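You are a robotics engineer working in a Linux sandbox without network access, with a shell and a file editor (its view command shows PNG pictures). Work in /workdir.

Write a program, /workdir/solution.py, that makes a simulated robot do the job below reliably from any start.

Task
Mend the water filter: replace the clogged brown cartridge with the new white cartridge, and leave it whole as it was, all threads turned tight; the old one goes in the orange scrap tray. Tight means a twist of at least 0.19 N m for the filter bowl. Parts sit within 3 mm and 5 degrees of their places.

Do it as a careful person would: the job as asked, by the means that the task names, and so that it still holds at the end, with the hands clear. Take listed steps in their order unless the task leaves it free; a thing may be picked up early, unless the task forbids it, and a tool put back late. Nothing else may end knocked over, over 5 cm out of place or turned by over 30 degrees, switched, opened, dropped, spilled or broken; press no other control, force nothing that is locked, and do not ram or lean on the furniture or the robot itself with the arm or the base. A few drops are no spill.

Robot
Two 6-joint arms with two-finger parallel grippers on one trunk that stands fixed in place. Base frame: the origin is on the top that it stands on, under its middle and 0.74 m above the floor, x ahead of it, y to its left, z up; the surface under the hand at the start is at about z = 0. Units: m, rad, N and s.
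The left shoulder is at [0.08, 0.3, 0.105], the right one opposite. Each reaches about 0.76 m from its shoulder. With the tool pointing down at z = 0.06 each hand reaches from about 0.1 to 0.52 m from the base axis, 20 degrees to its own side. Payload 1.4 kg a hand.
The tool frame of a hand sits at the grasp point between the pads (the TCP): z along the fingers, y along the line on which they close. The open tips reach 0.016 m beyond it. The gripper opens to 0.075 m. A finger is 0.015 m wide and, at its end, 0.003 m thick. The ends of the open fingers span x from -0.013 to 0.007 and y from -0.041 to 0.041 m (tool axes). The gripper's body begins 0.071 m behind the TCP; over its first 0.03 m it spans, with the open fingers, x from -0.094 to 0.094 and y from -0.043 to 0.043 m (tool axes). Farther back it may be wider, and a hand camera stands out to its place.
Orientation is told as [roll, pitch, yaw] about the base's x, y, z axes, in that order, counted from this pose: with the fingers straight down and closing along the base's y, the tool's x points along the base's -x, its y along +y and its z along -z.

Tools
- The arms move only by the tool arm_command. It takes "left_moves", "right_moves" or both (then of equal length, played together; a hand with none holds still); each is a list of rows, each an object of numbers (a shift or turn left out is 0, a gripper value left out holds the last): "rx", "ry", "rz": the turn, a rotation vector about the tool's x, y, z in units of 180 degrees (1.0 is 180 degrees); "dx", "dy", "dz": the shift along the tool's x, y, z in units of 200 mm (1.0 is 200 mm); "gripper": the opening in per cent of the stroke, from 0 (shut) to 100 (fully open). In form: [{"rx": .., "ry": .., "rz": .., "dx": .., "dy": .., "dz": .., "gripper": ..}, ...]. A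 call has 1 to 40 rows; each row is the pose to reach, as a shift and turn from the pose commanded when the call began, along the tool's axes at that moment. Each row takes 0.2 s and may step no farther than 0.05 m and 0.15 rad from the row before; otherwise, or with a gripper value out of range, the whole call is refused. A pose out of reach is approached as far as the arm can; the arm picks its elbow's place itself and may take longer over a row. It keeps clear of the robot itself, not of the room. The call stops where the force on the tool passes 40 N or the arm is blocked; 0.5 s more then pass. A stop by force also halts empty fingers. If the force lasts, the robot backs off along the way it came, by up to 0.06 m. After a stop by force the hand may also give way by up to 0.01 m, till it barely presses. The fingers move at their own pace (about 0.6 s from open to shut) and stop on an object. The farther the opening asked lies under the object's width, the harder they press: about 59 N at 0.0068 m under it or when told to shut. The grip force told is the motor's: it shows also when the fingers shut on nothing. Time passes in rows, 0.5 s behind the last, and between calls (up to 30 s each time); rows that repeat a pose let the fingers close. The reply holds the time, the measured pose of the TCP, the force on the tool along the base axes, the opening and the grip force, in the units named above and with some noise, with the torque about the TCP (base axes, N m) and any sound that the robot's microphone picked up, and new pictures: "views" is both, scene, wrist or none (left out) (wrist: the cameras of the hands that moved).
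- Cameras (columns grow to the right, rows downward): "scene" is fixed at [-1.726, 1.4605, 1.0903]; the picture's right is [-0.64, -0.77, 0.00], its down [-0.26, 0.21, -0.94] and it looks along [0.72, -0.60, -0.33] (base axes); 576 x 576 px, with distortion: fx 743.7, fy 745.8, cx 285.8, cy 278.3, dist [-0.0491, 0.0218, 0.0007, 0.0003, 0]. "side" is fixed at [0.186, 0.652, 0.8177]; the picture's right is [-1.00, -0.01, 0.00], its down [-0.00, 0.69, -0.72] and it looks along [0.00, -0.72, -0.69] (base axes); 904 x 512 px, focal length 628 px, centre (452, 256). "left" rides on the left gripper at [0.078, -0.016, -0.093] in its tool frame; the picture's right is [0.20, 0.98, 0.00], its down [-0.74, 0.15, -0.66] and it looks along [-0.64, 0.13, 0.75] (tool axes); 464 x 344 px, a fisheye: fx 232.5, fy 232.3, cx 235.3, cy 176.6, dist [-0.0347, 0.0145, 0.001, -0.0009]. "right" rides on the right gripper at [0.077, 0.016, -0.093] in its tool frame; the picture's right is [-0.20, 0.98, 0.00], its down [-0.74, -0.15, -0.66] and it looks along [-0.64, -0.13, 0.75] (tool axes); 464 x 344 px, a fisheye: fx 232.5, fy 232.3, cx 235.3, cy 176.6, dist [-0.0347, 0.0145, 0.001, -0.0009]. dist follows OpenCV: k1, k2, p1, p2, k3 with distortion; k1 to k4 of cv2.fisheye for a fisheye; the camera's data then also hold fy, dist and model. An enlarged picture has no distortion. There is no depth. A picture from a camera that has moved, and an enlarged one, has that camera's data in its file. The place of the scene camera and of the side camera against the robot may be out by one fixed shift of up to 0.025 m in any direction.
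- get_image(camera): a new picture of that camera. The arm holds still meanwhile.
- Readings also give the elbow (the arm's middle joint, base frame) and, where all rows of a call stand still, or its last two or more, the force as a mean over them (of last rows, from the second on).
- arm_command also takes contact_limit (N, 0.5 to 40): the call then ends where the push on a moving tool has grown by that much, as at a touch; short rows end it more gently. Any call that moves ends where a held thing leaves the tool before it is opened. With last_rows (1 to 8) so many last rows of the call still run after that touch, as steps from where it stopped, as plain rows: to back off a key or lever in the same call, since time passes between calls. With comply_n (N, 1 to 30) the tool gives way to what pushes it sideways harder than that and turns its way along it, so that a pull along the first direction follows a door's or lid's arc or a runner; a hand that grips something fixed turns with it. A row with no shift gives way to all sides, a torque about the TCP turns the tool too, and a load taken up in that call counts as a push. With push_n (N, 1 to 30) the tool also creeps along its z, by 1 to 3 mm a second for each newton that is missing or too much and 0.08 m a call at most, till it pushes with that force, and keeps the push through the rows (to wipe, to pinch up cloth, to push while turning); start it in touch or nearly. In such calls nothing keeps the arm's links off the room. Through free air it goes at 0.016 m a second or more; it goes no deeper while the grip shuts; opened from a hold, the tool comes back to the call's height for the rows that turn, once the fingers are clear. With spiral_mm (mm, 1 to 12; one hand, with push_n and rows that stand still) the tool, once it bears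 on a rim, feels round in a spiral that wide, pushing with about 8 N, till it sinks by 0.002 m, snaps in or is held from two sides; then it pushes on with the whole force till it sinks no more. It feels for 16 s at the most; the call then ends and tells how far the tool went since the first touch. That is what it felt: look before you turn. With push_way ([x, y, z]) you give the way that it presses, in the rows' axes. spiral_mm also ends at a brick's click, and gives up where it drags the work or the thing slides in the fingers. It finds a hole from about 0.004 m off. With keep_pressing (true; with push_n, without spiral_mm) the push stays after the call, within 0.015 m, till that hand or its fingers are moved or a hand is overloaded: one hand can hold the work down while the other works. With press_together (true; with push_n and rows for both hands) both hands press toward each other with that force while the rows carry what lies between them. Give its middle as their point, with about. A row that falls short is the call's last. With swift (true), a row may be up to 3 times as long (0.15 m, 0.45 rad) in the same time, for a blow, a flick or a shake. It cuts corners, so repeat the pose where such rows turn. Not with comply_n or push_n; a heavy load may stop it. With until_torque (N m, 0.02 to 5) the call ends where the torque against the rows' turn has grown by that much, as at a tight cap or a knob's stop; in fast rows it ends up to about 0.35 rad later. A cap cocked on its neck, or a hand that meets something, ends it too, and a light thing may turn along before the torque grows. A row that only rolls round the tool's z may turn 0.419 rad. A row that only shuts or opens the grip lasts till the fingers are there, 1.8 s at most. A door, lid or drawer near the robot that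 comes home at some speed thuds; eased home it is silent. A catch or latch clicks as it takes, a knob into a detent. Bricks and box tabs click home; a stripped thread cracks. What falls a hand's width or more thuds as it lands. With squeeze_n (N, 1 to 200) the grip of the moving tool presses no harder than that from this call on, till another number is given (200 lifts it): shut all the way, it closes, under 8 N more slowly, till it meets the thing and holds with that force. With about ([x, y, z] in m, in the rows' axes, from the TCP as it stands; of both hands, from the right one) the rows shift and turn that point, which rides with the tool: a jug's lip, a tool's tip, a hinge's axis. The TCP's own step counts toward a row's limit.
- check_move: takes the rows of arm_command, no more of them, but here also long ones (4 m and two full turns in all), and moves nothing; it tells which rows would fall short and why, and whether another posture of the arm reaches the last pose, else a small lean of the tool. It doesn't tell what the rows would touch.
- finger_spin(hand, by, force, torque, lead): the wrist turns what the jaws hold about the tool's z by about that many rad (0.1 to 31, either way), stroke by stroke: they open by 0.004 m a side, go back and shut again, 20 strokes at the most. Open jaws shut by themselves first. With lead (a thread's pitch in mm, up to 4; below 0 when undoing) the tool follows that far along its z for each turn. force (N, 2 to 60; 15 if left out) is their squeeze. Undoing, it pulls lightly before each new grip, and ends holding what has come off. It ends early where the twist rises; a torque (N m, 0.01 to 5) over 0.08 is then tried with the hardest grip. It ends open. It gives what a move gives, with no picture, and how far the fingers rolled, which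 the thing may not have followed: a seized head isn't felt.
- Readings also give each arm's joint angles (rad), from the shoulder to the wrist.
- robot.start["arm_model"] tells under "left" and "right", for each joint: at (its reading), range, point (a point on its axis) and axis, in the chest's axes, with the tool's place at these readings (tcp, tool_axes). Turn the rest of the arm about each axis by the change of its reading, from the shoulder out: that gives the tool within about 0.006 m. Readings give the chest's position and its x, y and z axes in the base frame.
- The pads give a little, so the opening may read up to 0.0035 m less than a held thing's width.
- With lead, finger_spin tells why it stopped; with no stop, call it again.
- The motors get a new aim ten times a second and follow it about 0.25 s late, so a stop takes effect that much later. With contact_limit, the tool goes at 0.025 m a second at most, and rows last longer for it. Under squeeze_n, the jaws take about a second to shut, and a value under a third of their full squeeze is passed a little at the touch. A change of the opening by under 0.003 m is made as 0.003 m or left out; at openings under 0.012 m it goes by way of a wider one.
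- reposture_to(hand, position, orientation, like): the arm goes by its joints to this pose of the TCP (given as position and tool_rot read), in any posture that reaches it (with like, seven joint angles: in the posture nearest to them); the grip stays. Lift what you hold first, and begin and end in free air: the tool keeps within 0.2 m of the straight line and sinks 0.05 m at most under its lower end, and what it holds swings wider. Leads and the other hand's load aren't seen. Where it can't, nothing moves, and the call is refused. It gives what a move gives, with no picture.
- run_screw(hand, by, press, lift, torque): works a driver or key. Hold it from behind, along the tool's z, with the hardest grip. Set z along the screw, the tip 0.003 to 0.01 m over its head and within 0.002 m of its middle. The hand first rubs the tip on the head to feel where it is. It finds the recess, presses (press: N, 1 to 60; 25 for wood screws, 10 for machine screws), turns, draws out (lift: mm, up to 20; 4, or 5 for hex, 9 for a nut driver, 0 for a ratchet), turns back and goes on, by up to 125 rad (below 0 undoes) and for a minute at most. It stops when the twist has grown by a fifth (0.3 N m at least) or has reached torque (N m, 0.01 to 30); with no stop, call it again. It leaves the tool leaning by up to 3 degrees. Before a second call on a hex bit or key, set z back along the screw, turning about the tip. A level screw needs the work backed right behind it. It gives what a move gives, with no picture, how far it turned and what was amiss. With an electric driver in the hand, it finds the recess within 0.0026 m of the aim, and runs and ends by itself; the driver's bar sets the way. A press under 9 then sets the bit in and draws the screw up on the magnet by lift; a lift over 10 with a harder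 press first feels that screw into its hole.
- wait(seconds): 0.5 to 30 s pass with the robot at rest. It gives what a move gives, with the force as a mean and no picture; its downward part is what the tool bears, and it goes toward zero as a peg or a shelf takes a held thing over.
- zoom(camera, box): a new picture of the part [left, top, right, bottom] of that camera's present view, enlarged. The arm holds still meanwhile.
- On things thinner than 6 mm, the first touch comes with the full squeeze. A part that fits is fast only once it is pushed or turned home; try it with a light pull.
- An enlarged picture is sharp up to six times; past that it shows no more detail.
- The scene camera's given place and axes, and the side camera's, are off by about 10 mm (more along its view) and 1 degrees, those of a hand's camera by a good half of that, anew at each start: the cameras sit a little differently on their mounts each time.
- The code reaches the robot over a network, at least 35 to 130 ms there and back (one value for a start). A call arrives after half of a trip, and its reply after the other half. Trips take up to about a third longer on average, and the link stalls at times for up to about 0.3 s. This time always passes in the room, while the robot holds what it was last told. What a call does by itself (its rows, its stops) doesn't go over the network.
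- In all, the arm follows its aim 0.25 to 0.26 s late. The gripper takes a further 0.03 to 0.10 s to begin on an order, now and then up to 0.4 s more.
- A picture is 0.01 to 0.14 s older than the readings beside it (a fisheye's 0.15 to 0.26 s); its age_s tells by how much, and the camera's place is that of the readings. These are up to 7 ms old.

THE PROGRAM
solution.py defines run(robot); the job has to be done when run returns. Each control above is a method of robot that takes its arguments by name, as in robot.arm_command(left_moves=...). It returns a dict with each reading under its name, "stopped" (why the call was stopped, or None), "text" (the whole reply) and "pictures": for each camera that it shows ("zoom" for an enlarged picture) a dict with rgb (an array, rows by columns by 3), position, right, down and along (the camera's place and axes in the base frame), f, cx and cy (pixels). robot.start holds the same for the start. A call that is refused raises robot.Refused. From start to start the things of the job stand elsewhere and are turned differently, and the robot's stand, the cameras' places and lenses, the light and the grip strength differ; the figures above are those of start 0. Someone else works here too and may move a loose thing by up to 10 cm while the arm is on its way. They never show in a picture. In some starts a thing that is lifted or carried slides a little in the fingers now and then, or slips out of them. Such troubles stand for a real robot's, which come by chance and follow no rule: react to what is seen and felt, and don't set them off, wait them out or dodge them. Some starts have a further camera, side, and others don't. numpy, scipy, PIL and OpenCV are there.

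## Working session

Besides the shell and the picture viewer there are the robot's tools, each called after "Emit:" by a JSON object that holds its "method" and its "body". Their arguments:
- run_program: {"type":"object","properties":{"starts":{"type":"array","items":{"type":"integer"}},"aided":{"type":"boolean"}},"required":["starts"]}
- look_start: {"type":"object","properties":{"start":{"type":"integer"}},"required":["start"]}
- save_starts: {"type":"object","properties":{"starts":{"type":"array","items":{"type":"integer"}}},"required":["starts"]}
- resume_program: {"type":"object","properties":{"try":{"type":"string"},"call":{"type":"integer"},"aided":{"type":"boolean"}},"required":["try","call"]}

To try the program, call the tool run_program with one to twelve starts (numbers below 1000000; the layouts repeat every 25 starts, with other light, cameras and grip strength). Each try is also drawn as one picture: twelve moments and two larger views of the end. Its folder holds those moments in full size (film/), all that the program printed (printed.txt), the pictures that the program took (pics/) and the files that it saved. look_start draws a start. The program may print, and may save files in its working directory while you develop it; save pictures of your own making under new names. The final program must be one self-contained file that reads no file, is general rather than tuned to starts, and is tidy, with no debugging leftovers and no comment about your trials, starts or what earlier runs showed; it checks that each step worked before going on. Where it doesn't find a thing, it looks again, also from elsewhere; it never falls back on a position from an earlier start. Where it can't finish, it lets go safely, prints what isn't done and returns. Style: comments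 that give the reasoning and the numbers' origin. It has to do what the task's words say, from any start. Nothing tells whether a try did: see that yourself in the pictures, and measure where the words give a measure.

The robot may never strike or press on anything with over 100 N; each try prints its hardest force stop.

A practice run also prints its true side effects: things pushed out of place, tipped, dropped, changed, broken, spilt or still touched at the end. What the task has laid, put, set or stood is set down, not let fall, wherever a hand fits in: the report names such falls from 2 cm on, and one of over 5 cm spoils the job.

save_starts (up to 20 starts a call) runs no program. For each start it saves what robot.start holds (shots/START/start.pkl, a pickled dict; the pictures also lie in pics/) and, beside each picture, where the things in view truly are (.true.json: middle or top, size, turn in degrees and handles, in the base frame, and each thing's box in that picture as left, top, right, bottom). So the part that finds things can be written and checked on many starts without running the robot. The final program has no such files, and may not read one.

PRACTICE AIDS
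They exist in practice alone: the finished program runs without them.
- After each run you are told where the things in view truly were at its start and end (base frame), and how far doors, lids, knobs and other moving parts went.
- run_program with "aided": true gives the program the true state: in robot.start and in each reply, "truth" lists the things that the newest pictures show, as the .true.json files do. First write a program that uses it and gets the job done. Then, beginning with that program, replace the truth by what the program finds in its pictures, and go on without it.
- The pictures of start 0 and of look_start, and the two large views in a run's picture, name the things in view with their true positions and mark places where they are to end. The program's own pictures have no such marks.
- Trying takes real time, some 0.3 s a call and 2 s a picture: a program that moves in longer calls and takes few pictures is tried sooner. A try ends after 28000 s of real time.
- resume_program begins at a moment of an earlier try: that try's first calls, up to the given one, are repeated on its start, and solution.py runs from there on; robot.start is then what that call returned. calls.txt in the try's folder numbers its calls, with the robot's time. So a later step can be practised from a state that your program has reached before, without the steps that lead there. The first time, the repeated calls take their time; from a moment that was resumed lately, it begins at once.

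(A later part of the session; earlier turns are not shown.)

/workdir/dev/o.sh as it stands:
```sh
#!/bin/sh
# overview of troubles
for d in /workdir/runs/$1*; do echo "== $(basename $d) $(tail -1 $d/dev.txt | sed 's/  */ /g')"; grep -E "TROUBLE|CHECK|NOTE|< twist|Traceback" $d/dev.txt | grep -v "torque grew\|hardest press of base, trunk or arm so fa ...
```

```bash
cd /workdir && sh dev/o.sh 035 220 30 | grep -v "head pan"; for d in runs/035_*; do echo $d; grep LOOK $d/dev.txt | tail -1 | cut -c1-330; done
```

```text
== 035_start128  676 873.7 END real 1028 cpu 46
 504 623.0 ! TROUBLE the left hand stays 0.0044 m off its place at the white cartridge
 553 693.8 ! TROUBLE the white cartridge is nowhere to be seen
 601 764.4 ! TROUBLE the white cartridge is nowhere to be seen
 649 835.0 ! TROUBLE the white cartridge is nowhere to be seen
 659 848.5 ! TROUBLE the place meant for the lower mesh isn't bare table
 667 857.0 ! TROUBLE the place meant for the lower mesh isn't bare table
 676 873.7 ! TROUBLE the place meant for the lower mesh isn't bare table
== 035_start130  747 938.8 END real 1118 cpu 52
== 035_start132  832 1023.4 END real 1154 cpu 48
 330 426.6 ! TROUBLE the white cartridge stands 0.034 m from where it was seen
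 336 444.8 ! TROUBLE the white cartridge stands 0.031 m from where it was seen
 454 576.0 ! TROUBLE the white cartridge stands 0.033 m from where it was seen
 827 1012.9 < twist 0.5313
== 035_start134  775 986.2 END real 1130 cpu 40
 770 974.6 < twist 0.4455
== 035_start136  672 863.5 END real 1037 cpu 42
 205 307.8 ! TROUBLE the place meant for the bowl isn't bare table
 213 315.7 ! TROUBLE the place meant for the bowl isn't bare table
 224 326.1 ! TROUBLE the place meant for the bowl isn't bare table
 238 340.3 NOTE None ['right hand out of reach, approached as far as the arm can: row 8 (row 8: joint 6 at its end (1 is at the shoulder); short by 0.005 m and 0.0 rad)']
 298 413.1 ! TROUBLE the white cartridge stands 0.019 m from where it was seen
 328 439.6 NOTE stopped in row 29 (left hand): the held thing left the tool; the commanded pose is now the measured one ['stopped in row 29 (left hand): the held thing left the tool; the commanded pose is now the measure
 328 439.6 ! TROUBLE the left arm was stopped on its way: stopped in row 29 (left hand): the held thing left the tool; the commanded pose is now the measured one
 667 853.3 < twist 0.4370
== 035_start138  621 881.0 END real 971 cpu 40
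 616 870.5 < twist 0.4616
== 035_start140  687 924.1 END real 1040 cpu 37
 347 469.1 ! TROUBLE the white cartridge stands 0.016 m from where it was seen
 682 913.3 < twist 0.4301
== 035_start141  865 1044.7 END real 1147 cpu 44
 860 1034.6 < twist 0.4474
== 035_start142  787 1059.0 END real 1172 cpu 50
 782 1048.0 < twist 0.5422
== 035_start144  900 1055.8 END real 1258 cpu 56
== 035_start67  779 1045.6 END real 1154 cpu 48
 774 1035.0 < twist 0.5176
== 035_start78  947 1095.9 END real 1280 cpu 47
 942 1084.4 < twist 0.6538
runs/035_start128
 670  868.1   LOOK l tray(219 -97 14 t0) resi(442 -253 16 t0) whit(296 70 17 t2) brow(218 -99 20 t180) mesh(441 -254 34 t0) mesh(296 70 36 t1) carb(442 -254 51 t0) top (442 -254 69 t0) bowl(488 -47 73 t0 y-131)
runs/035_start130
 738  921.1   LOOK r tray(170 -80 14 t0) brow(173 -79 20 t180) whit(166 130 58 t0) mesh(166 129 76 t0) resi(166 129 93 t0) bowl(165 130 107 t0 y-84) mesh(166 129 111 t0) carb(165 128 128 t0) top (165 128 146 t0)
runs/035_start132
 820 1004.4   LOOK l tray(222 -350 14 t0) brow(224 -351 20 t180) whit(165 -70 58 t0) mesh(164 -70 76 t0) resi(164 -71 93 t0) bowl(165 -70 107 t0 y-61) mesh(164 -71 111 t0) carb(165 -71 128 t0) top (165 -71 146 t0)
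runs/035_start134
 403  527.5   LOOK r tray(174 -22 14 t0) whit(44 143 16 t0) resi(436 -202 16 t0) brow(176 -16 29 t178) mesh(436 -203 34 t0) carb(436 -203 51 t0) top (437 -203 69 t0) bowl(412 -35 73 t0 y-106) mesh(326 450 318 t41)
runs/035_start136
 394  506.2   LOOK r tray(191 -94 14 t0) whit(235 385 16 t0) resi(496 -344 16 t0) brow(192 -92 30 t177) mesh(496 -344 34 t0) carb(497 -344 51 t0) top (497 -344 69 t0) bowl(271 -383 73 t0 y16) mesh(322 458 333 t45)
runs/035_start138
 611  862.9   LOOK l tray(197 -236 14 t0) brow(199 -236 20 t180) whit(165 31 58 t0) mesh(165 31 76 t0) resi(164 32 93 t0) bowl(165 30 107 t0 y104) mesh(164 32 111 t0) carb(164 31 128 t0) top (164 31 146 t1)
runs/035_start140
 403  532.7   LOOK r tray(173 -121 14 t0) whit(22 156 16 t0) resi(462 -227 16 t0) brow(176 -120 28 t176) mesh(462 -227 34 t0) carb(462 -226 51 t0) top (462 -226 69 t0) bowl(404 -82 73 t0 y-119) mesh(325 447 315 t40)
runs/035_start141
 855 1028.7   LOOK l tray(204 -241 14 t0) brow(197 -246 20 t180) whit(165 -70 58 t0) mesh(165 -70 76 t0) resi(166 -69 93 t0) bowl(165 -70 107 t0 y-67) mesh(166 -69 111 t0) carb(166 -69 128 t0) top (166 -69 146 t0)
runs/035_start142
 774 1037.7   LOOK l tray(287 -374 14 t0) brow(286 -373 20 t180) whit(165 -71 58 t0) mesh(166 -71 76 t0) resi(166 -70 93 t0) bowl(165 -70 107 t0 y-14) mesh(166 -70 111 t0) carb(166 -70 128 t0) top (166 -70 146 t0)
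runs/035_start144
 888 1033.5   LOOK r tray(159 -108 14 t0) brow(159 -106 20 t180) whit(165 229 58 t0) mesh(164 229 76 t0) resi(165 230 93 t0) bowl(165 230 107 t0 y-35) mesh(165 229 111 t0) carb(166 229 128 t0) top (166 230 146 t0)
runs/035_start67
 431  578.2   LOOK r tray(287 -374 14 t0) whit(188 100 16 t0) resi(465 334 16 t0) brow(285 -375 31 t176) mesh(465 334 34 t0) carb(466 334 51 t0) top (466 334 69 t0) bowl(293 273 73 t0 y47) mesh(326 452 319 t41)
runs/035_start78
 508  605.6   LOOK r tray(219 -97 14 t0) whit(163 607 16 t0) resi(494 7 16 t0) brow(220 -98 33 t178) mesh(494 6 34 t0) carb(494 6 51 t0) top (494 7 69 t0) bowl(410 -222 73 t0 y-121) mesh(325 450 314 t40)
```

View /workdir/runs/035_start136/film.png

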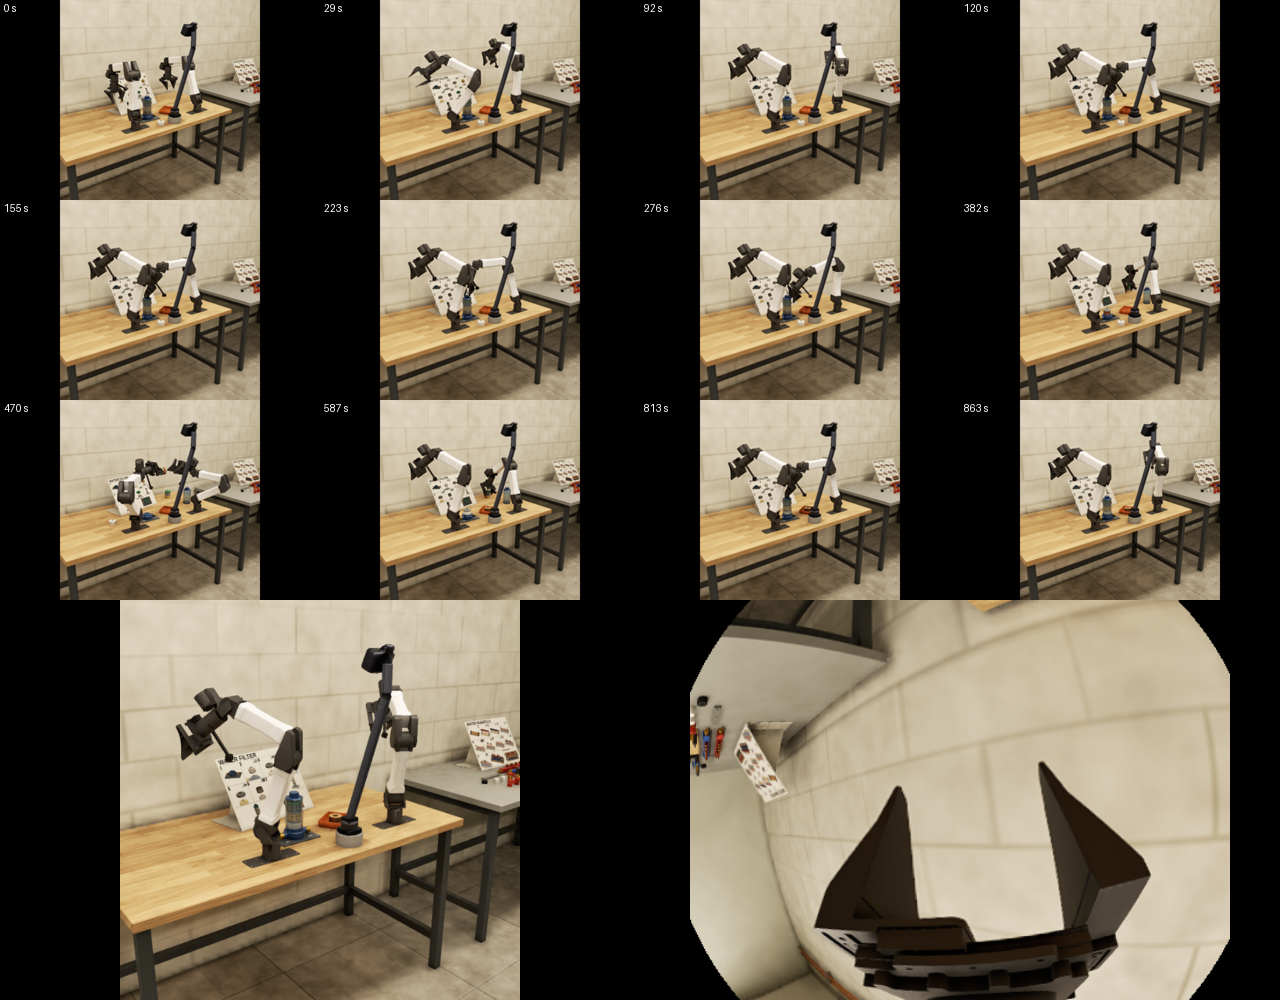

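```bash
cd /workdir && cat dev/l.sh; sh dev/l.sh 035_start134 400 440 200 | grep -v "head pan\|measure_load" | head -90; ls runs/035_start134 runs/035_start134/film
```

```text
#!/bin/sh
# l.sh run from to
awk -v a=$2 -v b=$3 '$1>=a && $1<=b' /workdir/runs/$1*/dev.txt | grep -v 'NOTE None \["[a-z]* joints allow[^"]*"\]$' | sed 's/  */ /g' | cut -c1-${4:-200}
 400 525.8 . r n3 p [167.2 -2.6 81.9] aim-p [2.5 1.0 1.5] [0.4 -0.9 -0.7] F [2. 3.8 0.8] T [-40.0 90.0 60.0] gap 50.8 Y-106/73
 401 525.8 LOOK r tray(174 -22 14 t0) whit(44 143 16 t0) resi(436 -202 16 t0) mesh(436 -203 34 t0) carb(436 -203 51 t0) brow(173 -18 62 t178) top (437 -203 69 t0) bowl(412 -35 73 t0 y-106) mesh(326 45
 401 525.8 fit 0.91 L0.29 at [172.7 -0.6 0.7] moved [1.1 1.2 2.1] lean [-2.8 -1.9] <- follow
 402 527.5 . r n5 p [171.3 -1.2 49.0] aim-p [2.6 1.2 -0.9] [0.2 -0.5 -0.6] F [ 0. -1.1 1.4] T [-50.0 30.0 40.0] gap 50.8 Y-106/73
 403 527.5 LOOK r tray(174 -22 14 t0) whit(44 143 16 t0) resi(436 -202 16 t0) brow(176 -16 29 t178) mesh(436 -203 34 t0) carb(436 -203 51 t0) top (437 -203 69 t0) bowl(412 -35 73 t0 y-106) mesh(326 45
 403 527.5 fit 0.87 L0.34 at [172.1 -2.0 1.4] moved [-0.7 -1.4 0.7] lean [-2.7 -2.4] <- follow
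 403 527.5 > lower right 0.0300
 404 528.6 . r n1 p [171.5 -1.4 46.4] aim-p [2.4 1.4 -0.8] [0.2 -0.5 -0.6] F [-2. 1. 1.4] T [-20.0 60.0 40.0] gap 50.8 Y-106/73
 405 529.4 . r n1 p [171.6 -1.9 44.4] aim-p [2.3 1.9 -1.3] [0.2 -0.5 -0.5] F [-0.9 0.2 0.4] T [-20.0 50.0 10.0] gap 50.8 Y-106/73
 406 530.3 . r n1 p [171.8 -1.5 42.0] aim-p [2.1 1.5 -1.4] [0.2 -0.5 -0.5] F [-1. 0.9 1. ] T [-20.0 70.0 40.0] gap 50.8 Y-106/73
 407 531.1 . r n1 p [172.0 -0.5 40.3] aim-p [1.9 0.5 -2.2] [0.1 -0.5 -0.5] F [ 0.3 -0.1 1.8] T [20.0 80.0 -10.0] gap 50.8 Y-106/73
 408 531.9 . r n1 p [171.6 -0.5 39.8] aim-p [2.3 0.5 -4.2] [-0.0 -0.4 -0.6] F [ 0.4 2.3 11.6] T [-20.0 60.0 50.0] gap 50.8 Y-106/73
 408 531.9 < lower 0.0095
 408 531.9 > withdraw right 0.0660
 409 532.8 . r n1 p [171.5 -0.2 40.5] aim-p [0.1 -0.3 -0.7] [-0.1 -0.1 -0.0] F [0.3 1.2 1.7] T [-10.0 30.0 -10.0] gap 50.8 Y-106/73
 410 533.8 . r n1 g88 200 p [171.3 0.3 40.6] aim-p [0.3 -0.8 -0.8] [-0.1 -0.1 -0.1] F [-1.1 -3. -1.3] T [70.0 -10.0 -30.0] gap 66.0
 411 536.0 . r n8 p [163.8 -12.4 99.0] aim-p [1.2 -0.2 0.9] [-0.0 -0.4 -0.7] F [ 0.5 -0.6 -2.6] T [20.0 60.0 40.0] gap 66.0
 411 536.0 > recover
 411 536.0 STEP ['bas', 'whi', 'bow', 'res+upp+car+str'] ['low', None]
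 411 536.0 > stack left white cartridge -1.4217
 413 542.0 . r n26 p [321.8 -451.4 332.0] aim-p [-2.0 1.4 -2.0] [0.3 0.3 0.3] F [-0.2 0.8 -2.5] T [-50.0 -90.0 0.0] gap 66.0
 415 548.4 . l n28 p [32.8 129.2 91.1] aim-p [-1.3 0.7 -1.0] [0.2 0.1 0.2] F [ 0. -2.2 0. ] T [-30.0 -10.0 -30.0] gap 53.7
 416 548.4 fit 0.86 L0.25 at [26.6 134.8 -2.0] moved [-4.8 6.3 -2.0] lean [2.5 1.8] <- find
 416 548.4 > centre left white cartridge 0.0700 0.0030
 417 549.7 . l n2 p [29.5 139.3 88.5] aim-p [0.6 -2.1 -0.5] [-0.6 -0.4 0.8] F [-0.1 -1.5 1.3] T [80.0 20.0 -10.0] gap 53.7
 418 549.7 fit 0.89 L0.20 at [27.1 133.9 -2.1] moved [0.5 -0.9 -0.2] lean [2.6 1.9] <- follow
 418 549.7 > centre left white cartridge 0.0370 0.0010
 419 551.6 . l n5 p [28.5 137.9 56.1] aim-p [0.4 -2.7 -2.0] [-0.4 -0.5 0.6] F [ 0.4 -0.3 1.2] T [80.0 20.0 -60.0] gap 53.7
 420 551.6 fit 0.87 L0.17 at [29.0 136.1 0.5] moved [1.9 2.1 2.6] lean [2.9 1.4] <- follow
 421 552.8 . l n2 p [31.8 139.2 57.8] aim-p [-1.3 1.3 0.2] [0.3 0.1 -0.7] F [-0.7 1.8 -2. ] T [-30.0 -70.0 40.0] gap 53.7
 422 552.8 fit 0.81 L0.17 at [28.4 136.5 1.4] moved [-0.6 0.5 0.9] lean [3.2 1.2] <- follow
 423 554.0 . l n2 p [30.9 139.8 58.8] aim-p [-1.5 1.0 0.2] [0.3 0.1 -0.4] F [ 0. 1.9 -2.3] T [-30.0 -10.0 40.0] gap 53.7
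 424 554.0 fit 0.81 L0.17 at [27.5 136.5 1.5] moved [-0.9 -0.0 0.1] lean [3.3 1.0] <- follow
 425 555.2 . l n2 p [29.8 139.2 58.8] aim-p [-2.3 -1.8 0.2] [-0.4 0.6 0.4] F [ 0.6 1.5 -2.7] T [10.0 -50.0 -40.0] gap 53.7
 426 555.2 fit 0.79 L0.17 at [27.2 135.7 1.1] moved [-0.4 -0.9 -0.5] lean [3.3 0.9] <- follow
 427 556.4 . l n2 p [30.0 137.7 58.1] aim-p [-2.1 -2.7 0.6] [-0.6 0.4 0.6] F [-0.4 2.8 -1.4] T [70.0 -40.0 -30.0] gap 53.7
 428 556.4 fit 0.82 L0.18 at [27.7 135.9 1.0] moved [0.6 0.2 -0.0] lean [3.4 0.7] <- follow
 429 559.0 . l n9 p [29.6 138.5 47.0] aim-p [-2.0 -2.4 -2.9] [-0.3 0.5 0.2] F [ 1. 0.2 14. ] T [30.0 -140.0 -30.0] gap 53.7
 429 559.0 > press left 
 430 560.4 . l n1 g0 200 p [29.7 138.5 46.5] aim-p [-2.1 -2.4 -2.4] [-0.6 0.5 0.2] F [ 0.5 1.8 13.8] T [-80.0 -110.0 0.0] gap 53.6
 431 561.2 . l n1 p [29.2 138.9 46.1] aim-p [-1.7 -2.8 -3.5] [-0.7 0.5 0.4] F [ 1.9 0.3 15.1] T [10.0 -30.0 0.0] gap 53.6
 432 562.0 . l n1 p [29.5 139.1 45.3] aim-p [-2.0 -3.0 -4.2] [-0.7 0.6 0.3] F [ 0.8 0.5 20.7] T [20.0 -160.0 -50.0] gap 53.6
 433 562.9 . l n1 p [29.4 139.5 43.9] aim-p [-2.0 -3.4 -4.3] [-1.1 0.5 0.4] F [ 2.4 -1.4 20.4] T [-20.0 -60.0 -10.0] gap 53.6
 434 563.7 . l n1 p [29.6 139.8 43.4] aim-p [-2.3 -3.8 -5.3] [-0.9 0.5 0.3] F [ 1.8 2.1 25.2] T [-10.0 40.0 -10.0] gap 53.6
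 435 564.5 . l n1 p [29.7 141.0 42.2] aim-p [-2.5 -5.0 -5.6] [-1.2 0.6 0.3] F [ 0.9 2.3 25.3] T [-10.0 -10.0 -20.0] gap 53.6
 436 565.4 . l n1 p [29.7 141.8 41.2] aim-p [-2.6 -5.8 -6.1] [-1.4 0.6 0.4] F [ 0.9 0.9 32.7] T [80.0 -90.0 -10.0] gap 53.6
 437 566.2 . l n1 p [29.8 139.2 44.3] aim-p [-0.1 2.6 -3.1] [0.7 -0.0 -0.1] F [ 0.5 1.6 15.4] T [-110.0 180.0 20.0] gap 53.6
 437 566.2 OFFSET [0.6 1.9 -2.1]
 437 566.2 > withdraw left
 438 567.0 . l n1 p [29.8 138.8 45.2] aim-p [0.0 0.4 -0.9] [0.2 -0.1 0.0] F [-0.2 -0.1 4.9] T [-70.0 40.0 -20.0] gap 53.6
 439 568.0 . l n1 g100 200 p [30.1 138.7 44.6] aim-p [-0.3 0.5 -0.3] [-0.2 -0.0 -0.1] F [-0.1 2.6 -1.8] T [-30.0 10.0 10.0] gap 74.6
 440 569.8 . l n6 p [30.2 146.7 86.1] aim-p [0.6 0.7 0.4] [0.2 -0.2 0.3] F [ 0.6 -0.1 -2.7] T [-10.0 30.0 -50.0] gap 74.6
runs/035_start134:
calls.txt
dev.txt
film
film.png
pics
printed.txt
solution.py
state_255.pkl
state_286.pkl
state_302.pkl
state_326.pkl
state_345.pkl
state_369.pkl
state_394.pkl
state_41.pkl
state_411.pkl
state_441.pkl
state_457.pkl
state_472.pkl
state_494.pkl
state_515.pkl
state_539.pkl
state_574.pkl
views.pkl

runs/035_start134/film:
00_0s.png
01_44s.png
02_93s.png
03_134s.png
04_188s.png
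05_263s.png
06_326s.png
07_450s.png
08_615s.png
09_756s.png
10_887s.png
11_986s.png
```

```bash
cd /workdir && grep STEP runs/035_start128/dev.txt | cut -c1-150; sh dev/l.sh 035_start128 455 512 230 | grep -v "head pan" | head -130
```

```text
  41   83.7  STEP ['bas+bro+low+res+upp+car+str+bow', 'whi'] [None, None]
 267  368.0  STEP ['bas+bro+low+res+upp+car+str+bow', 'whi'] [None, None]
 308  400.2  STEP ['bas+bro+low+res+upp+car+str', 'whi'] [None, 'bow']
 333  427.7  STEP ['bas+bro+low+res+upp+car+str', 'whi', 'bow'] [None, None]
 357  453.1  STEP ['bas+bro+low', 'whi', 'bow'] [None, 'res+upp+car+str']
 383  481.8  STEP ['bas+bro+low', 'whi', 'bow', 'res+upp+car+str'] [None, None]
 405  508.5  STEP ['bas+bro+low', 'bow', 'res+upp+car+str'] ['whi', None]
 424  533.3  STEP ['bas+bro+low', 'bow', 'res+upp+car+str', 'whi'] [None, None]
 438  551.0  STEP ['bas', 'bow', 'res+upp+car+str', 'whi'] ['bro+low', None]
 467  582.0  STEP ['bas', 'bow', 'res+upp+car+str', 'whi'] ['low', 'bro']
 483  603.3  STEP ['bas', 'bow', 'res+upp+car+str', 'whi'] ['low', None]
 505  624.6  STEP ['bas', 'bow', 'res+upp+car+str', 'whi'] ['low', None]
 553  693.8  STEP ['bas', 'bow', 'res+upp+car+str', 'whi'] ['low', None]
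 601  764.4  STEP ['bas', 'bow', 'res+upp+car+str', 'whi'] ['low', None]
 455 569.8 LOOK r tray(219 -97 14 t0) whit(140 606 16 t0) resi(442 -253 16 t0) mesh(441 -254 34 t0) carb(442 -254 51 t0) top (442 -254 69 t0) bowl(488 -47 73 t0 y-131) brow(165 0 330 t86) mesh(165 18 331 t86)
 455 569.8 fit 0.58 L0.43 at [176.7 -12.6 323.2] moved [-0.5 0.1 -0.3] lean [0.4 57.2] <- follow
 456 571.4 . r n4 p [176.6 -11.8 323.4] aim-p [1.4 0.6 1.8] [0.7 -0.5 -0.2] F [-0.7 -1.6 -2.1] T [0.0 10.0 60.0] gap 74.5 Y-131/73
 457 571.4 LOOK r tray(219 -97 14 t0) whit(140 606 16 t0) resi(442 -253 16 t0) mesh(441 -254 34 t0) carb(442 -254 51 t0) top (442 -254 69 t0) bowl(488 -47 73 t0 y-131) brow(165 0 330 t86) mesh(165 18 331 t86)
 457 571.4 fit 0.56 L0.42 at [176.8 -12.9 323.7] moved [0.1 -0.3 0.6] lean [0.5 57.2] <- follow
 458 573.0 . r n1 g0 200 p [176.9 -12.2 323.6] aim-p [1.1 1.0 1.6] [0.5 -0.5 -0.1] F [-1.1 -1.6 1.1] T [-60.0 -30.0 10.0] gap 50.4 Y-131/73
 459 574.4 . l n1 g0 200 p [159.5 27.5 347.8] aim-p [-0.0 0.2 4.3] [-0.6 -0.9 -0.3] F [ 0.2 -0.6 1.6] T [180.0 60.0 10.0] gap 52.8 Y-131/73
 460 574.4 LOOK r tray(219 -97 14 t0) whit(140 606 16 t0) resi(442 -253 16 t0) mesh(441 -254 34 t0) carb(442 -254 51 t0) top (442 -254 69 t0) bowl(488 -47 73 t0 y-131) brow(166 0 330 t86) mesh(166 18 331 t86)
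 460 574.4 fit 0.54 L0.33 at [178.2 -13.6 323.9] moved [1.3 -0.7 0.2] lean [0.5 57.2] <- follow
 461 578.1 . l n15 p [160.6 58.8 351.5] aim-p [-1.3 -1.1 0.9] [-0.1 -0.1 -0.4] F [ 0. -1.5 2. ] T [40.0 40.0 30.0] gap 52.8 Y-131/73
 461 578.1 . r n15 p [178.1 -40.5 328.3] aim-p [-0.3 -0.7 -4.6] [-0.2 0.6 0.5] F [0.3 1.3 1.6] T [80.0 -40.0 0.0] gap 50.4 Y-131/73
 462 578.9 . l n1 p [161.8 58.9 350.8] aim-p [-1.2 -0.1 0.7] [-0.1 -0.1 -0.2] F [-1.9 -1.3 -0.8] T [20.0 30.0 20.0] gap 52.8 Y-131/73
 462 578.9 . r n1 p [178.0 -40.4 328.4] aim-p [0.1 -0.1 -0.1] [0.0 -0.0 -0.1] F [-0.4 -0.5 -1.5] T [30.0 -50.0 -20.0] gap 50.4 Y-131/73
 463 579.7 . l n1 g0 30 p [160.5 59.5 352.0] aim-p [0.1 -0.7 -0.5] [0.1 0.1 -0.1] F [-0.1 -0.4 -0.9] T [-40.0 -50.0 10.0] gap 53.2 Y-131/73
 464 581.0 . r n1 g0 30 p [178.0 -40.4 328.6] aim-p [0.1 -0.1 -0.3] [0.0 -0.0 -0.1] F [-1. 0.2 -2.4] T [10.0 -20.0 30.0] gap 50.8 Y-131/73
 465 582.0 . l n2 p [167.1 88.9 350.0] aim-p [-6.7 -0.1 1.8] [0.1 -0.2 -1.3] F [ 0.3 -0.9 2.4] T [20.0 10.0 50.0] gap 53.2 Y-131/73
 465 582.0 . r n2 p [181.2 -70.3 326.3] aim-p [-3.3 -0.2 0.5] [0.4 -0.3 1.4] F [-0.7 1.3 2.2] T [-20.0 40.0 -60.0] gap 50.8 Y-131/73
 466 582.0 LOOK l tray(219 -97 14 t0) whit(140 606 16 t0) resi(442 -253 16 t0) mesh(441 -254 34 t0) carb(442 -254 51 t0) top (442 -254 69 t0) bowl(488 -47 73 t0 y-131) brow(167 -59 334 t86) mesh(170 81 340 t88)
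 466 582.0 fit 0.88 L0.22 at [165.7 70.6 349.6] moved [-0.1 -0.4 0.7] lean [-1.2 57.3] <- measure_load
 466 582.0 fit 0.86 L0.22 at [165.8 70.3 349.9] moved [-0.0 -0.7 0.9] lean [-1.2 57.3] <- measure_load
 467 582.0 LOOK r tray(219 -97 14 t0) whit(140 606 16 t0) resi(442 -253 16 t0) mesh(441 -254 34 t0) carb(442 -254 51 t0) top (442 -254 69 t0) bowl(488 -47 73 t0 y-131) brow(166 -60 334 t86) mesh(168 81 341 t88)
 467 582.0 fit 0.80 L0.17 at [180.2 -71.7 327.4] moved [-0.5 0.5 1.4] lean [1.6 57.2] <- measure_load
 467 582.0 fit 0.79 L0.17 at [180.6 -70.0 327.7] moved [-0.1 2.3 1.7] lean [1.7 56.8] <- measure_load
 467 582.0 > recover
 467 582.0 STEP ['bas', 'bow', 'res+upp+car+str', 'whi'] ['low', 'bro']
 467 582.0 > scrap right 0.8369
 469 587.7 . l n23 p [323.2 449.4 329.8] aim-p [-3.4 0.6 0.2] [0.4 0.7 0.1] F [-1.5 -0.8 -3.8] T [-20.0 -100.0 -10.0] gap 53.2 Y-131/73
 471 592.5 . r n19 p [235.1 -109.2 88.9] aim-p [-3.0 1.3 -2.7] [-0.1 0.5 -0.3] F [-2.8 -1.5 0. ] T [10.0 -40.0 30.0] gap 50.8 Y-131/73
 472 592.5 LOOK r tray(219 -97 14 t0) whit(140 606 16 t0) resi(442 -253 16 t0) mesh(441 -254 34 t0) carb(442 -254 51 t0) top (442 -254 69 t0) bowl(488 -47 73 t0 y-131) brow(233 -105 77 t177) mesh(326 449 312 t39)
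 472 592.5 fit 0.57 L0.17 at [237.5 -108.2 89.9] moved [-0.4 -0.2 0.1] lean [0.5 0.1] <- measure_load
 472 592.5 fit 0.77 L0.17 at [237.1 -108.5 89.1] moved [-0.8 -0.6 -0.7] lean [2.7 2.0] <- measure_load
 472 592.5 fit 0.92 L0.31 at [224.0 -98.8 -8.6] moved [-9.9 8.5 -8.6] lean [-0.4 -0.2] <- find
 473 594.0 . r n4 p [217.1 -101.2 77.0] aim-p [1.5 1.4 0.2] [0.4 0.1 -0.3] F [-0.9 -1.2 -0.7] T [20.0 -50.0 -10.0] gap 50.8 Y-131/73
 474 594.0 LOOK r tray(219 -97 14 t0) whit(140 606 16 t0) resi(442 -253 16 t0) mesh(441 -254 34 t0) carb(442 -254 51 t0) brow(215 -98 64 t178) top (442 -254 69 t0) bowl(488 -47 73 t0 y-131) mesh(326 449 312 t39)
 474 594.0 fit 0.75 L0.17 at [219.4 -99.8 76.7] moved [0.3 0.6 -0.4] lean [0.0 -0.5] <- measure_load
 474 594.0 fit 0.68 L0.17 at [219.8 -99.3 76.0] moved [0.7 1.1 -1.1] lean [0.4 -0.1] <- measure_load
 474 594.0 fit 0.87 L0.31 at [224.6 -97.7 -8.9] moved [0.7 1.1 -0.3] lean [-0.3 -0.4] <- follow
 475 595.8 . r n5 p [220.0 -103.2 41.3] aim-p [3.9 5.4 -0.1] [0.8 -0.2 0.5] F [-1. 0.5 2.2] T [-50.0 10.0 -30.0] gap 50.8 Y-131/73
 476 595.8 LOOK r tray(219 -97 14 t0) whit(140 606 16 t0) resi(442 -253 16 t0) brow(218 -99 29 t178) mesh(441 -254 34 t0) carb(442 -254 51 t0) top (442 -254 69 t0) bowl(488 -47 73 t0 y-131) mesh(326 449 312 t39)
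 476 595.8 fit 0.76 L0.17 at [222.8 -101.5 41.7] moved [-0.0 0.2 0.6] lean [-0.3 -0.5] <- measure_load
 476 595.8 fit 0.84 L0.17 at [222.7 -101.8 42.1] moved [-0.1 -0.1 0.9] lean [-0.6 -0.7] <- measure_load
 476 595.8 fit 0.84 L0.34 at [227.0 -97.7 -7.5] moved [2.4 -0.0 1.4] lean [0.1 -0.1] <- follow
 476 595.8 > lower right 0.0300
 477 596.8 . r n1 p [221.3 -102.0 38.3] aim-p [2.6 4.2 0.4] [0.9 -0.2 0.5] F [-0.3 0.8 1. ] T [-90.0 10.0 -30.0] gap 50.8 Y-131/73
 478 597.6 . r n1 p [221.1 -102.3 36.4] aim-p [2.8 4.5 -0.2] [0.8 -0.2 0.4] F [0.2 0.4 1.8] T [-70.0 0.0 -40.0] gap 50.8 Y-131/73
 479 598.5 . r n1 p [220.5 -101.7 33.2] aim-p [3.4 3.9 0.5] [0.9 -0.2 0.3] F [ 0.5 -0.7 1.2] T [-80.0 -20.0 -30.0] gap 50.8 Y-131/73
 480 599.3 . r n1 p [221.0 -102.2 32.1] aim-p [2.9 4.4 -0.9] [0.9 -0.2 0.4] F [ 0.8 2.3 10.7] T [20.0 -30.0 -40.0] gap 50.8 Y-131/73
 480 599.3 < lower 0.0094
 480 599.3 > withdraw right 0.0660
 481 600.1 . r n1 p [220.5 -102.2 32.2] aim-p [0.5 0.0 -0.1] [-0.2 0.3 -0.1] F [1.8 1.8 8. ] T [10.0 0.0 20.0] gap 50.8 Y-131/73
 482 601.1 . r n1 g88 200 p [218.3 -104.5 30.9] aim-p [2.7 2.3 1.2] [0.2 -0.1 -0.2] F [-1.4 -2.3 -0.7] T [50.0 -20.0 20.0] gap 65.5 Y-131/73
 483 603.3 . r n8 p [214.8 -107.3 91.6] aim-p [0.7 -1.1 1.6] [0.2 0.2 -0.2] F [ 0.6 0.5 -1.7] T [40.0 -10.0 40.0] gap 65.5 Y-131/73
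 483 603.3 > recover
 483 603.3 STEP ['bas', 'bow', 'res+upp+car+str', 'whi'] ['low', None]
 483 603.3 > stack left white cartridge 1.3576
 485 608.3 . r n21 p [321.5 -449.4 330.0] aim-p [-1.7 -0.6 0.0] [0.1 -0.0 0.4] F [ 0.1 0.7 -2.7] T [-10.0 -20.0 -40.0] gap 65.5 Y-131/73
 487 612.7 . l n18 p [131.8 620.3 89.1] aim-p [-2.2 0.6 -0.6] [0.4 0.4 0.6] F [ 0.4 -1.4 1. ] T [-30.0 -10.0 -30.0] gap 53.2 Y-131/73
 488 612.7 LOOK l whit(140 606 16 t0) resi(442 -253 16 t0) brow(218 -99 20 t180) mesh(441 -254 34 t0) carb(442 -254 51 t0) top (442 -254 69 t0) mesh(141 607 73 t4) bowl(488 -47 73 t0 y-131)
 488 612.7 fit 0.90 L0.22 at [132.3 620.3 70.2] moved [0.2 0.3 -0.4] lean [-2.1 -1.9] <- measure_load
 488 612.7 fit 0.89 L0.22 at [132.3 620.7 69.8] moved [0.2 0.7 -0.8] lean [-2.2 -2.2] <- measure_load
 488 612.7 fit 0.90 L0.21 at [130.3 626.7 2.5] moved [0.9 5.9 2.5] lean [0.5 -4.1] <- find
 488 612.7 > centre left white cartridge 0.0700 0.0030
 488 612.7 > centre left white cartridge 0.0370 0.0010
 489 614.5 . l n5 p [131.1 618.3 54.0] aim-p [-0.4 6.2 2.7] [1.3 0.3 0.4] F [0.1 2.9 3.4] T [-90.0 -30.0 -30.0] gap 53.2 Y-131/73
 490 614.5 LOOK l whit(139 605 16 t0) resi(442 -253 16 t0) brow(218 -99 20 t180) mesh(441 -254 34 t0) mesh(138 605 38 t1) carb(442 -254 51 t0) top (442 -254 69 t0) bowl(488 -47 73 t0 y-131)
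 490 614.5 fit 0.87 L0.22 at [131.0 618.4 35.4] moved [0.0 -0.2 0.1] lean [0.4 -3.3] <- measure_load
 490 614.5 fit 0.89 L0.22 at [131.0 618.4 35.4] moved [-0.0 -0.3 0.1] lean [0.3 -3.4] <- measure_load
 490 614.5 fit 0.74 L0.14 at [131.5 624.6 3.4] moved [1.2 -2.1 0.9] lean [0.6 -4.0] <- follow
 491 615.7 . l n2 p [133.8 622.0 58.9] aim-p [-2.3 -1.3 1.3] [-0.2 0.3 0.4] F [-1.8 -2.4 -1. ] T [40.0 -40.0 -60.0] gap 53.2 Y-131/73
 492 615.7 LOOK l resi(442 -253 16 t0) whit(141 610 20 t1) brow(218 -99 20 t180) mesh(441 -254 34 t0) mesh(141 609 42 t0) carb(442 -254 51 t0) top (442 -254 69 t0) bowl(488 -47 73 t0 y-131)
 492 615.7 fit 0.89 L0.22 at [133.4 622.4 40.0] moved [0.0 0.0 -0.0] lean [0.6 -4.2] <- measure_load
 492 615.7 fit 0.85 L0.22 at [133.4 622.6 39.8] moved [0.0 0.2 -0.2] lean [0.5 -4.5] <- measure_load
 492 615.7 fit 0.91 L0.14 at [133.7 628.2 8.0] moved [2.2 3.6 4.6] lean [0.8 -3.8] <- follow
 493 617.1 . l n2 p [135.6 624.2 62.2] aim-p [-2.2 -0.6 1.5] [-0.7 0.5 0.3] F [-1.3 -3.4 -1.2] T [50.0 -20.0 -60.0] gap 53.2 Y-131/73
 494 617.1 LOOK l resi(442 -253 16 t0) brow(218 -99 20 t180) whit(143 613 24 t1) mesh(441 -254 34 t0) mesh(143 612 46 t1) carb(442 -254 51 t0) top (442 -254 69 t0) bowl(488 -47 73 t0 y-131)
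 494 617.1 fit 0.86 L0.22 at [135.1 625.6 43.5] moved [-0.0 0.0 -0.0] lean [0.6 -3.9] <- measure_load
 494 617.1 fit 0.86 L0.22 at [135.1 625.8 43.3] moved [0.0 0.2 -0.2] lean [0.6 -4.1] <- measure_load
 494 617.1 fit 0.86 L0.14 at [135.3 631.0 11.8] moved [1.6 2.8 3.7] lean [1.0 -3.6] <- follow
 495 618.3 . l n2 p [137.5 628.6 67.8] aim-p [-1.9 -2.4 -0.3] [-0.2 0.4 0.4] F [-1.3 -3.7 -0.9] T [30.0 -40.0 -40.0] gap 53.2 Y-131/73
 496 618.3 LOOK l resi(442 -253 16 t0) brow(218 -99 20 t180) whit(144 616 30 t1) mesh(441 -254 34 t0) mesh(144 615 51 t2) carb(442 -254 51 t0) top (442 -254 69 t0) bowl(488 -47 73 t0 y-131)
 496 618.3 fit 0.85 L0.22 at [136.8 628.6 49.0] moved [0.0 0.1 -0.1] lean [1.0 -3.4] <- measure_load
 496 618.3 fit 0.88 L0.22 at [136.8 628.6 49.0] moved [0.0 0.2 -0.2] lean [1.0 -3.5] <- measure_load
 496 618.3 fit 0.92 L0.15 at [136.8 633.8 17.1] moved [1.5 2.8 5.3] lean [1.2 -3.3] <- follow
 497 619.5 . l n2 p [138.5 631.7 73.5] aim-p [-1.0 -1.7 -0.8] [-0.3 0.3 0.7] F [-2.4 -3.7 -1.8] T [40.0 -60.0 -20.0] gap 53.2 Y-131/73
 498 619.5 LOOK l resi(442 -253 16 t0) brow(218 -99 20 t180) mesh(441 -254 34 t0) whit(145 619 36 t1) carb(442 -254 51 t0) mesh(145 619 57 t2) top (442 -254 69 t0) bowl(488 -47 73 t0 y-131)
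 498 619.5 fit 0.85 L0.22 at [138.2 631.6 54.8] moved [0.0 0.0 -0.0] lean [1.1 -3.2] <- measure_load
 498 619.5 fit 0.87 L0.22 at [138.2 631.5 54.9] moved [-0.0 -0.0 0.1] lean [1.1 -3.1] <- measure_load
 498 619.5 fit 0.90 L0.14 at [138.0 636.8 22.4] moved [1.3 3.0 5.4] lean [1.4 -2.9] <- follow
 499 620.7 . l n2 p [141.1 634.2 79.0] aim-p [-2.0 -0.8 -0.9] [-0.2 0.2 0.8] F [-1.2 -4.7 -1.9] T [30.0 -30.0 -50.0] gap 53.2 Y-131/73
 500 620.7 LOOK l resi(442 -253 16 t0) brow(218 -99 20 t180) mesh(441 -254 34 t0) whit(147 621 41 t2) carb(442 -254 51 t0) mesh(147 621 63 t2) top (442 -254 69 t0) bowl(488 -47 73 t0 y-131)
 500 620.7 fit 0.85 L0.22 at [140.2 633.8 60.0] moved [-0.0 -0.0 0.1] lean [1.6 -2.6] <- measure_load
 500 620.7 fit 0.87 L0.22 at [140.3 633.7 60.2] moved [-0.0 -0.2 0.2] lean [1.6 -2.4] <- measure_load
 500 620.7 fit 0.85 L0.15 at [140.0 639.1 27.2] moved [1.9 2.3 4.8] lean [1.6 -2.5] <- follow
 501 621.9 . l n2 p [141.2 637.4 84.1] aim-p [-1.5 -1.0 -1.3] [-0.2 0.3 0.5] F [-0.9 -4.4 -2.5] T [10.0 10.0 -50.0] gap 53.2 Y-131/73
 502 621.9 LOOK l resi(442 -253 16 t0) brow(218 -99 20 t180) mesh(441 -254 34 t0) whit(148 624 46 t2) carb(442 -254 51 t0) mesh(149 624 68 t3) top (442 -254 69 t0) bowl(488 -47 73 t0 y-131)
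 502 621.9 fit 0.85 L0.22 at [140.4 637.0 65.1] moved [0.0 -0.0 0.0] lean [1.7 -2.1] <- measure_load
 502 621.9 fit 0.85 L0.22 at [140.4 636.8 65.3] moved [0.1 -0.3 0.2] lean [1.8 -2.0] <- measure_load
 502 621.9 fit 0.81 L0.15 at [140.2 642.4 31.6] moved [0.2 3.3 4.4] lean [1.6 -2.2] <- follow
 503 623.0 . l n2 p [141.5 640.3 88.2] aim-p [-0.9 -0.4 -1.0] [-0.4 0.1 -0.6] F [-1. -4.6 -0.8] T [20.0 -10.0 30.0] gap 53.2 Y-131/73
 504 623.0 LOOK l resi(442 -253 16 t0) brow(218 -99 20 t180) mesh(441 -254 34 t0) whit(149 627 50 t2) carb(442 -254 51 t0) top (442 -254 69 t0) mesh(149 627 72 t3) bowl(488 -47 73 t0 y-131)
 504 623.0 fit 0.86 L0.22 at [141.1 639.9 69.3] moved [0.0 -0.0 -0.0] lean [1.6 -2.0] <- measure_load
 504 623.0 fit 0.85 L0.22 at [141.1 640.0 69.2] moved [0.0 0.0 -0.0] lean [1.7 -2.0] <- measure_load
 504 623.0 fit 0.82 L0.15 at [140.8 645.2 35.8] moved [0.6 2.8 4.2] lean [1.7 -1.9] <- follow
 504 623.0 ! TROUBLE the left hand stays 0.0044 m off its place at the white cartridge
 504 623.0 ! TROUBLE the left hand stays 0.0044 m off its place at the white cartridge
 504 623.0 > recover
 505 624.6 . l n4 p [131.4 620.7 88.1] aim-p [-1.5 1.7 0.8] [0.8 -0.6 -0.5] F [ 1.3 4.2 -0.1] T [-30.0 0.0 10.0] gap 53.2 Y-131/73
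 505 624.6 STEP ['bas', 'bow', 'res+upp+car+str', 'whi'] ['low', None]
 505 624.6 > stack left white cartridge 0.2474
 507 628.1 . l n13 p [133.7 617.3 92.9] aim-p [-1.9 -2.5 -3.9] [-0.1 0.6 -0.2] F [-0.4 -2.7 -0.6] T [-10.0 -20.0 -10.0] gap 53.2 Y-131/73
 508 628.1 LOOK l resi(442 -253 16 t0) brow(218 -99 20 t180) mesh(441 -254 34 t0) carb(442 -254 51 t0) whit(145 605 55 t5) top (442 -254 69 t0) bowl(488 -47 73 t0 y-131) mesh(143 606 77 t5)
 508 628.1 fit 0.76 L0.22 at [133.8 617.3 74.1] moved [-0.1 0.0 0.1] lean [-2.8 0.2] <- measure_load
 508 628.1 fit 0.79 L0.22 at [133.7 617.3 74.3] moved [-0.3 -0.0 0.3] lean [-2.7 0.2] <- measure_load
 508 628.1 fit 0.37 L0.19 at [144.8 623.0 5.3] moved [13.1 8.2 5.3] lean [-0.3 -2.2] <- find
 508 628.1 fit 0.48 L0.19 at [141.4 619.6 12.0] moved [1.4 -6.4 12.0] lean [-0.8 -0.8] <- search
 508 628.1 fit 0.21 L0.29 at [251.0 501.8 -6.4] moved [6.0 -12.2 -6.4] lean [1.0 -0.2] <- search
 508 628.1 > seek white cartridge
 510 632.9 . l n18 p [319.7 448.6 326.3] aim-p [0.1 1.4 3.7] [0.5 -1.1 0.6] F [ 0.5 0.4 -1.7] T [-10.0 50.0 -60.0] gap 53.2 Y-131/73
 512 636.4 . r n13 p [321.4 -301.4 331.9] aim-p [-1.4 1.4 -1.9] [1.3 0.3 -0.1] F [ 0.1 -0.9 2.5] T [-50.0 -10.0 -30.0] gap 65.5 Y-131/73
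```

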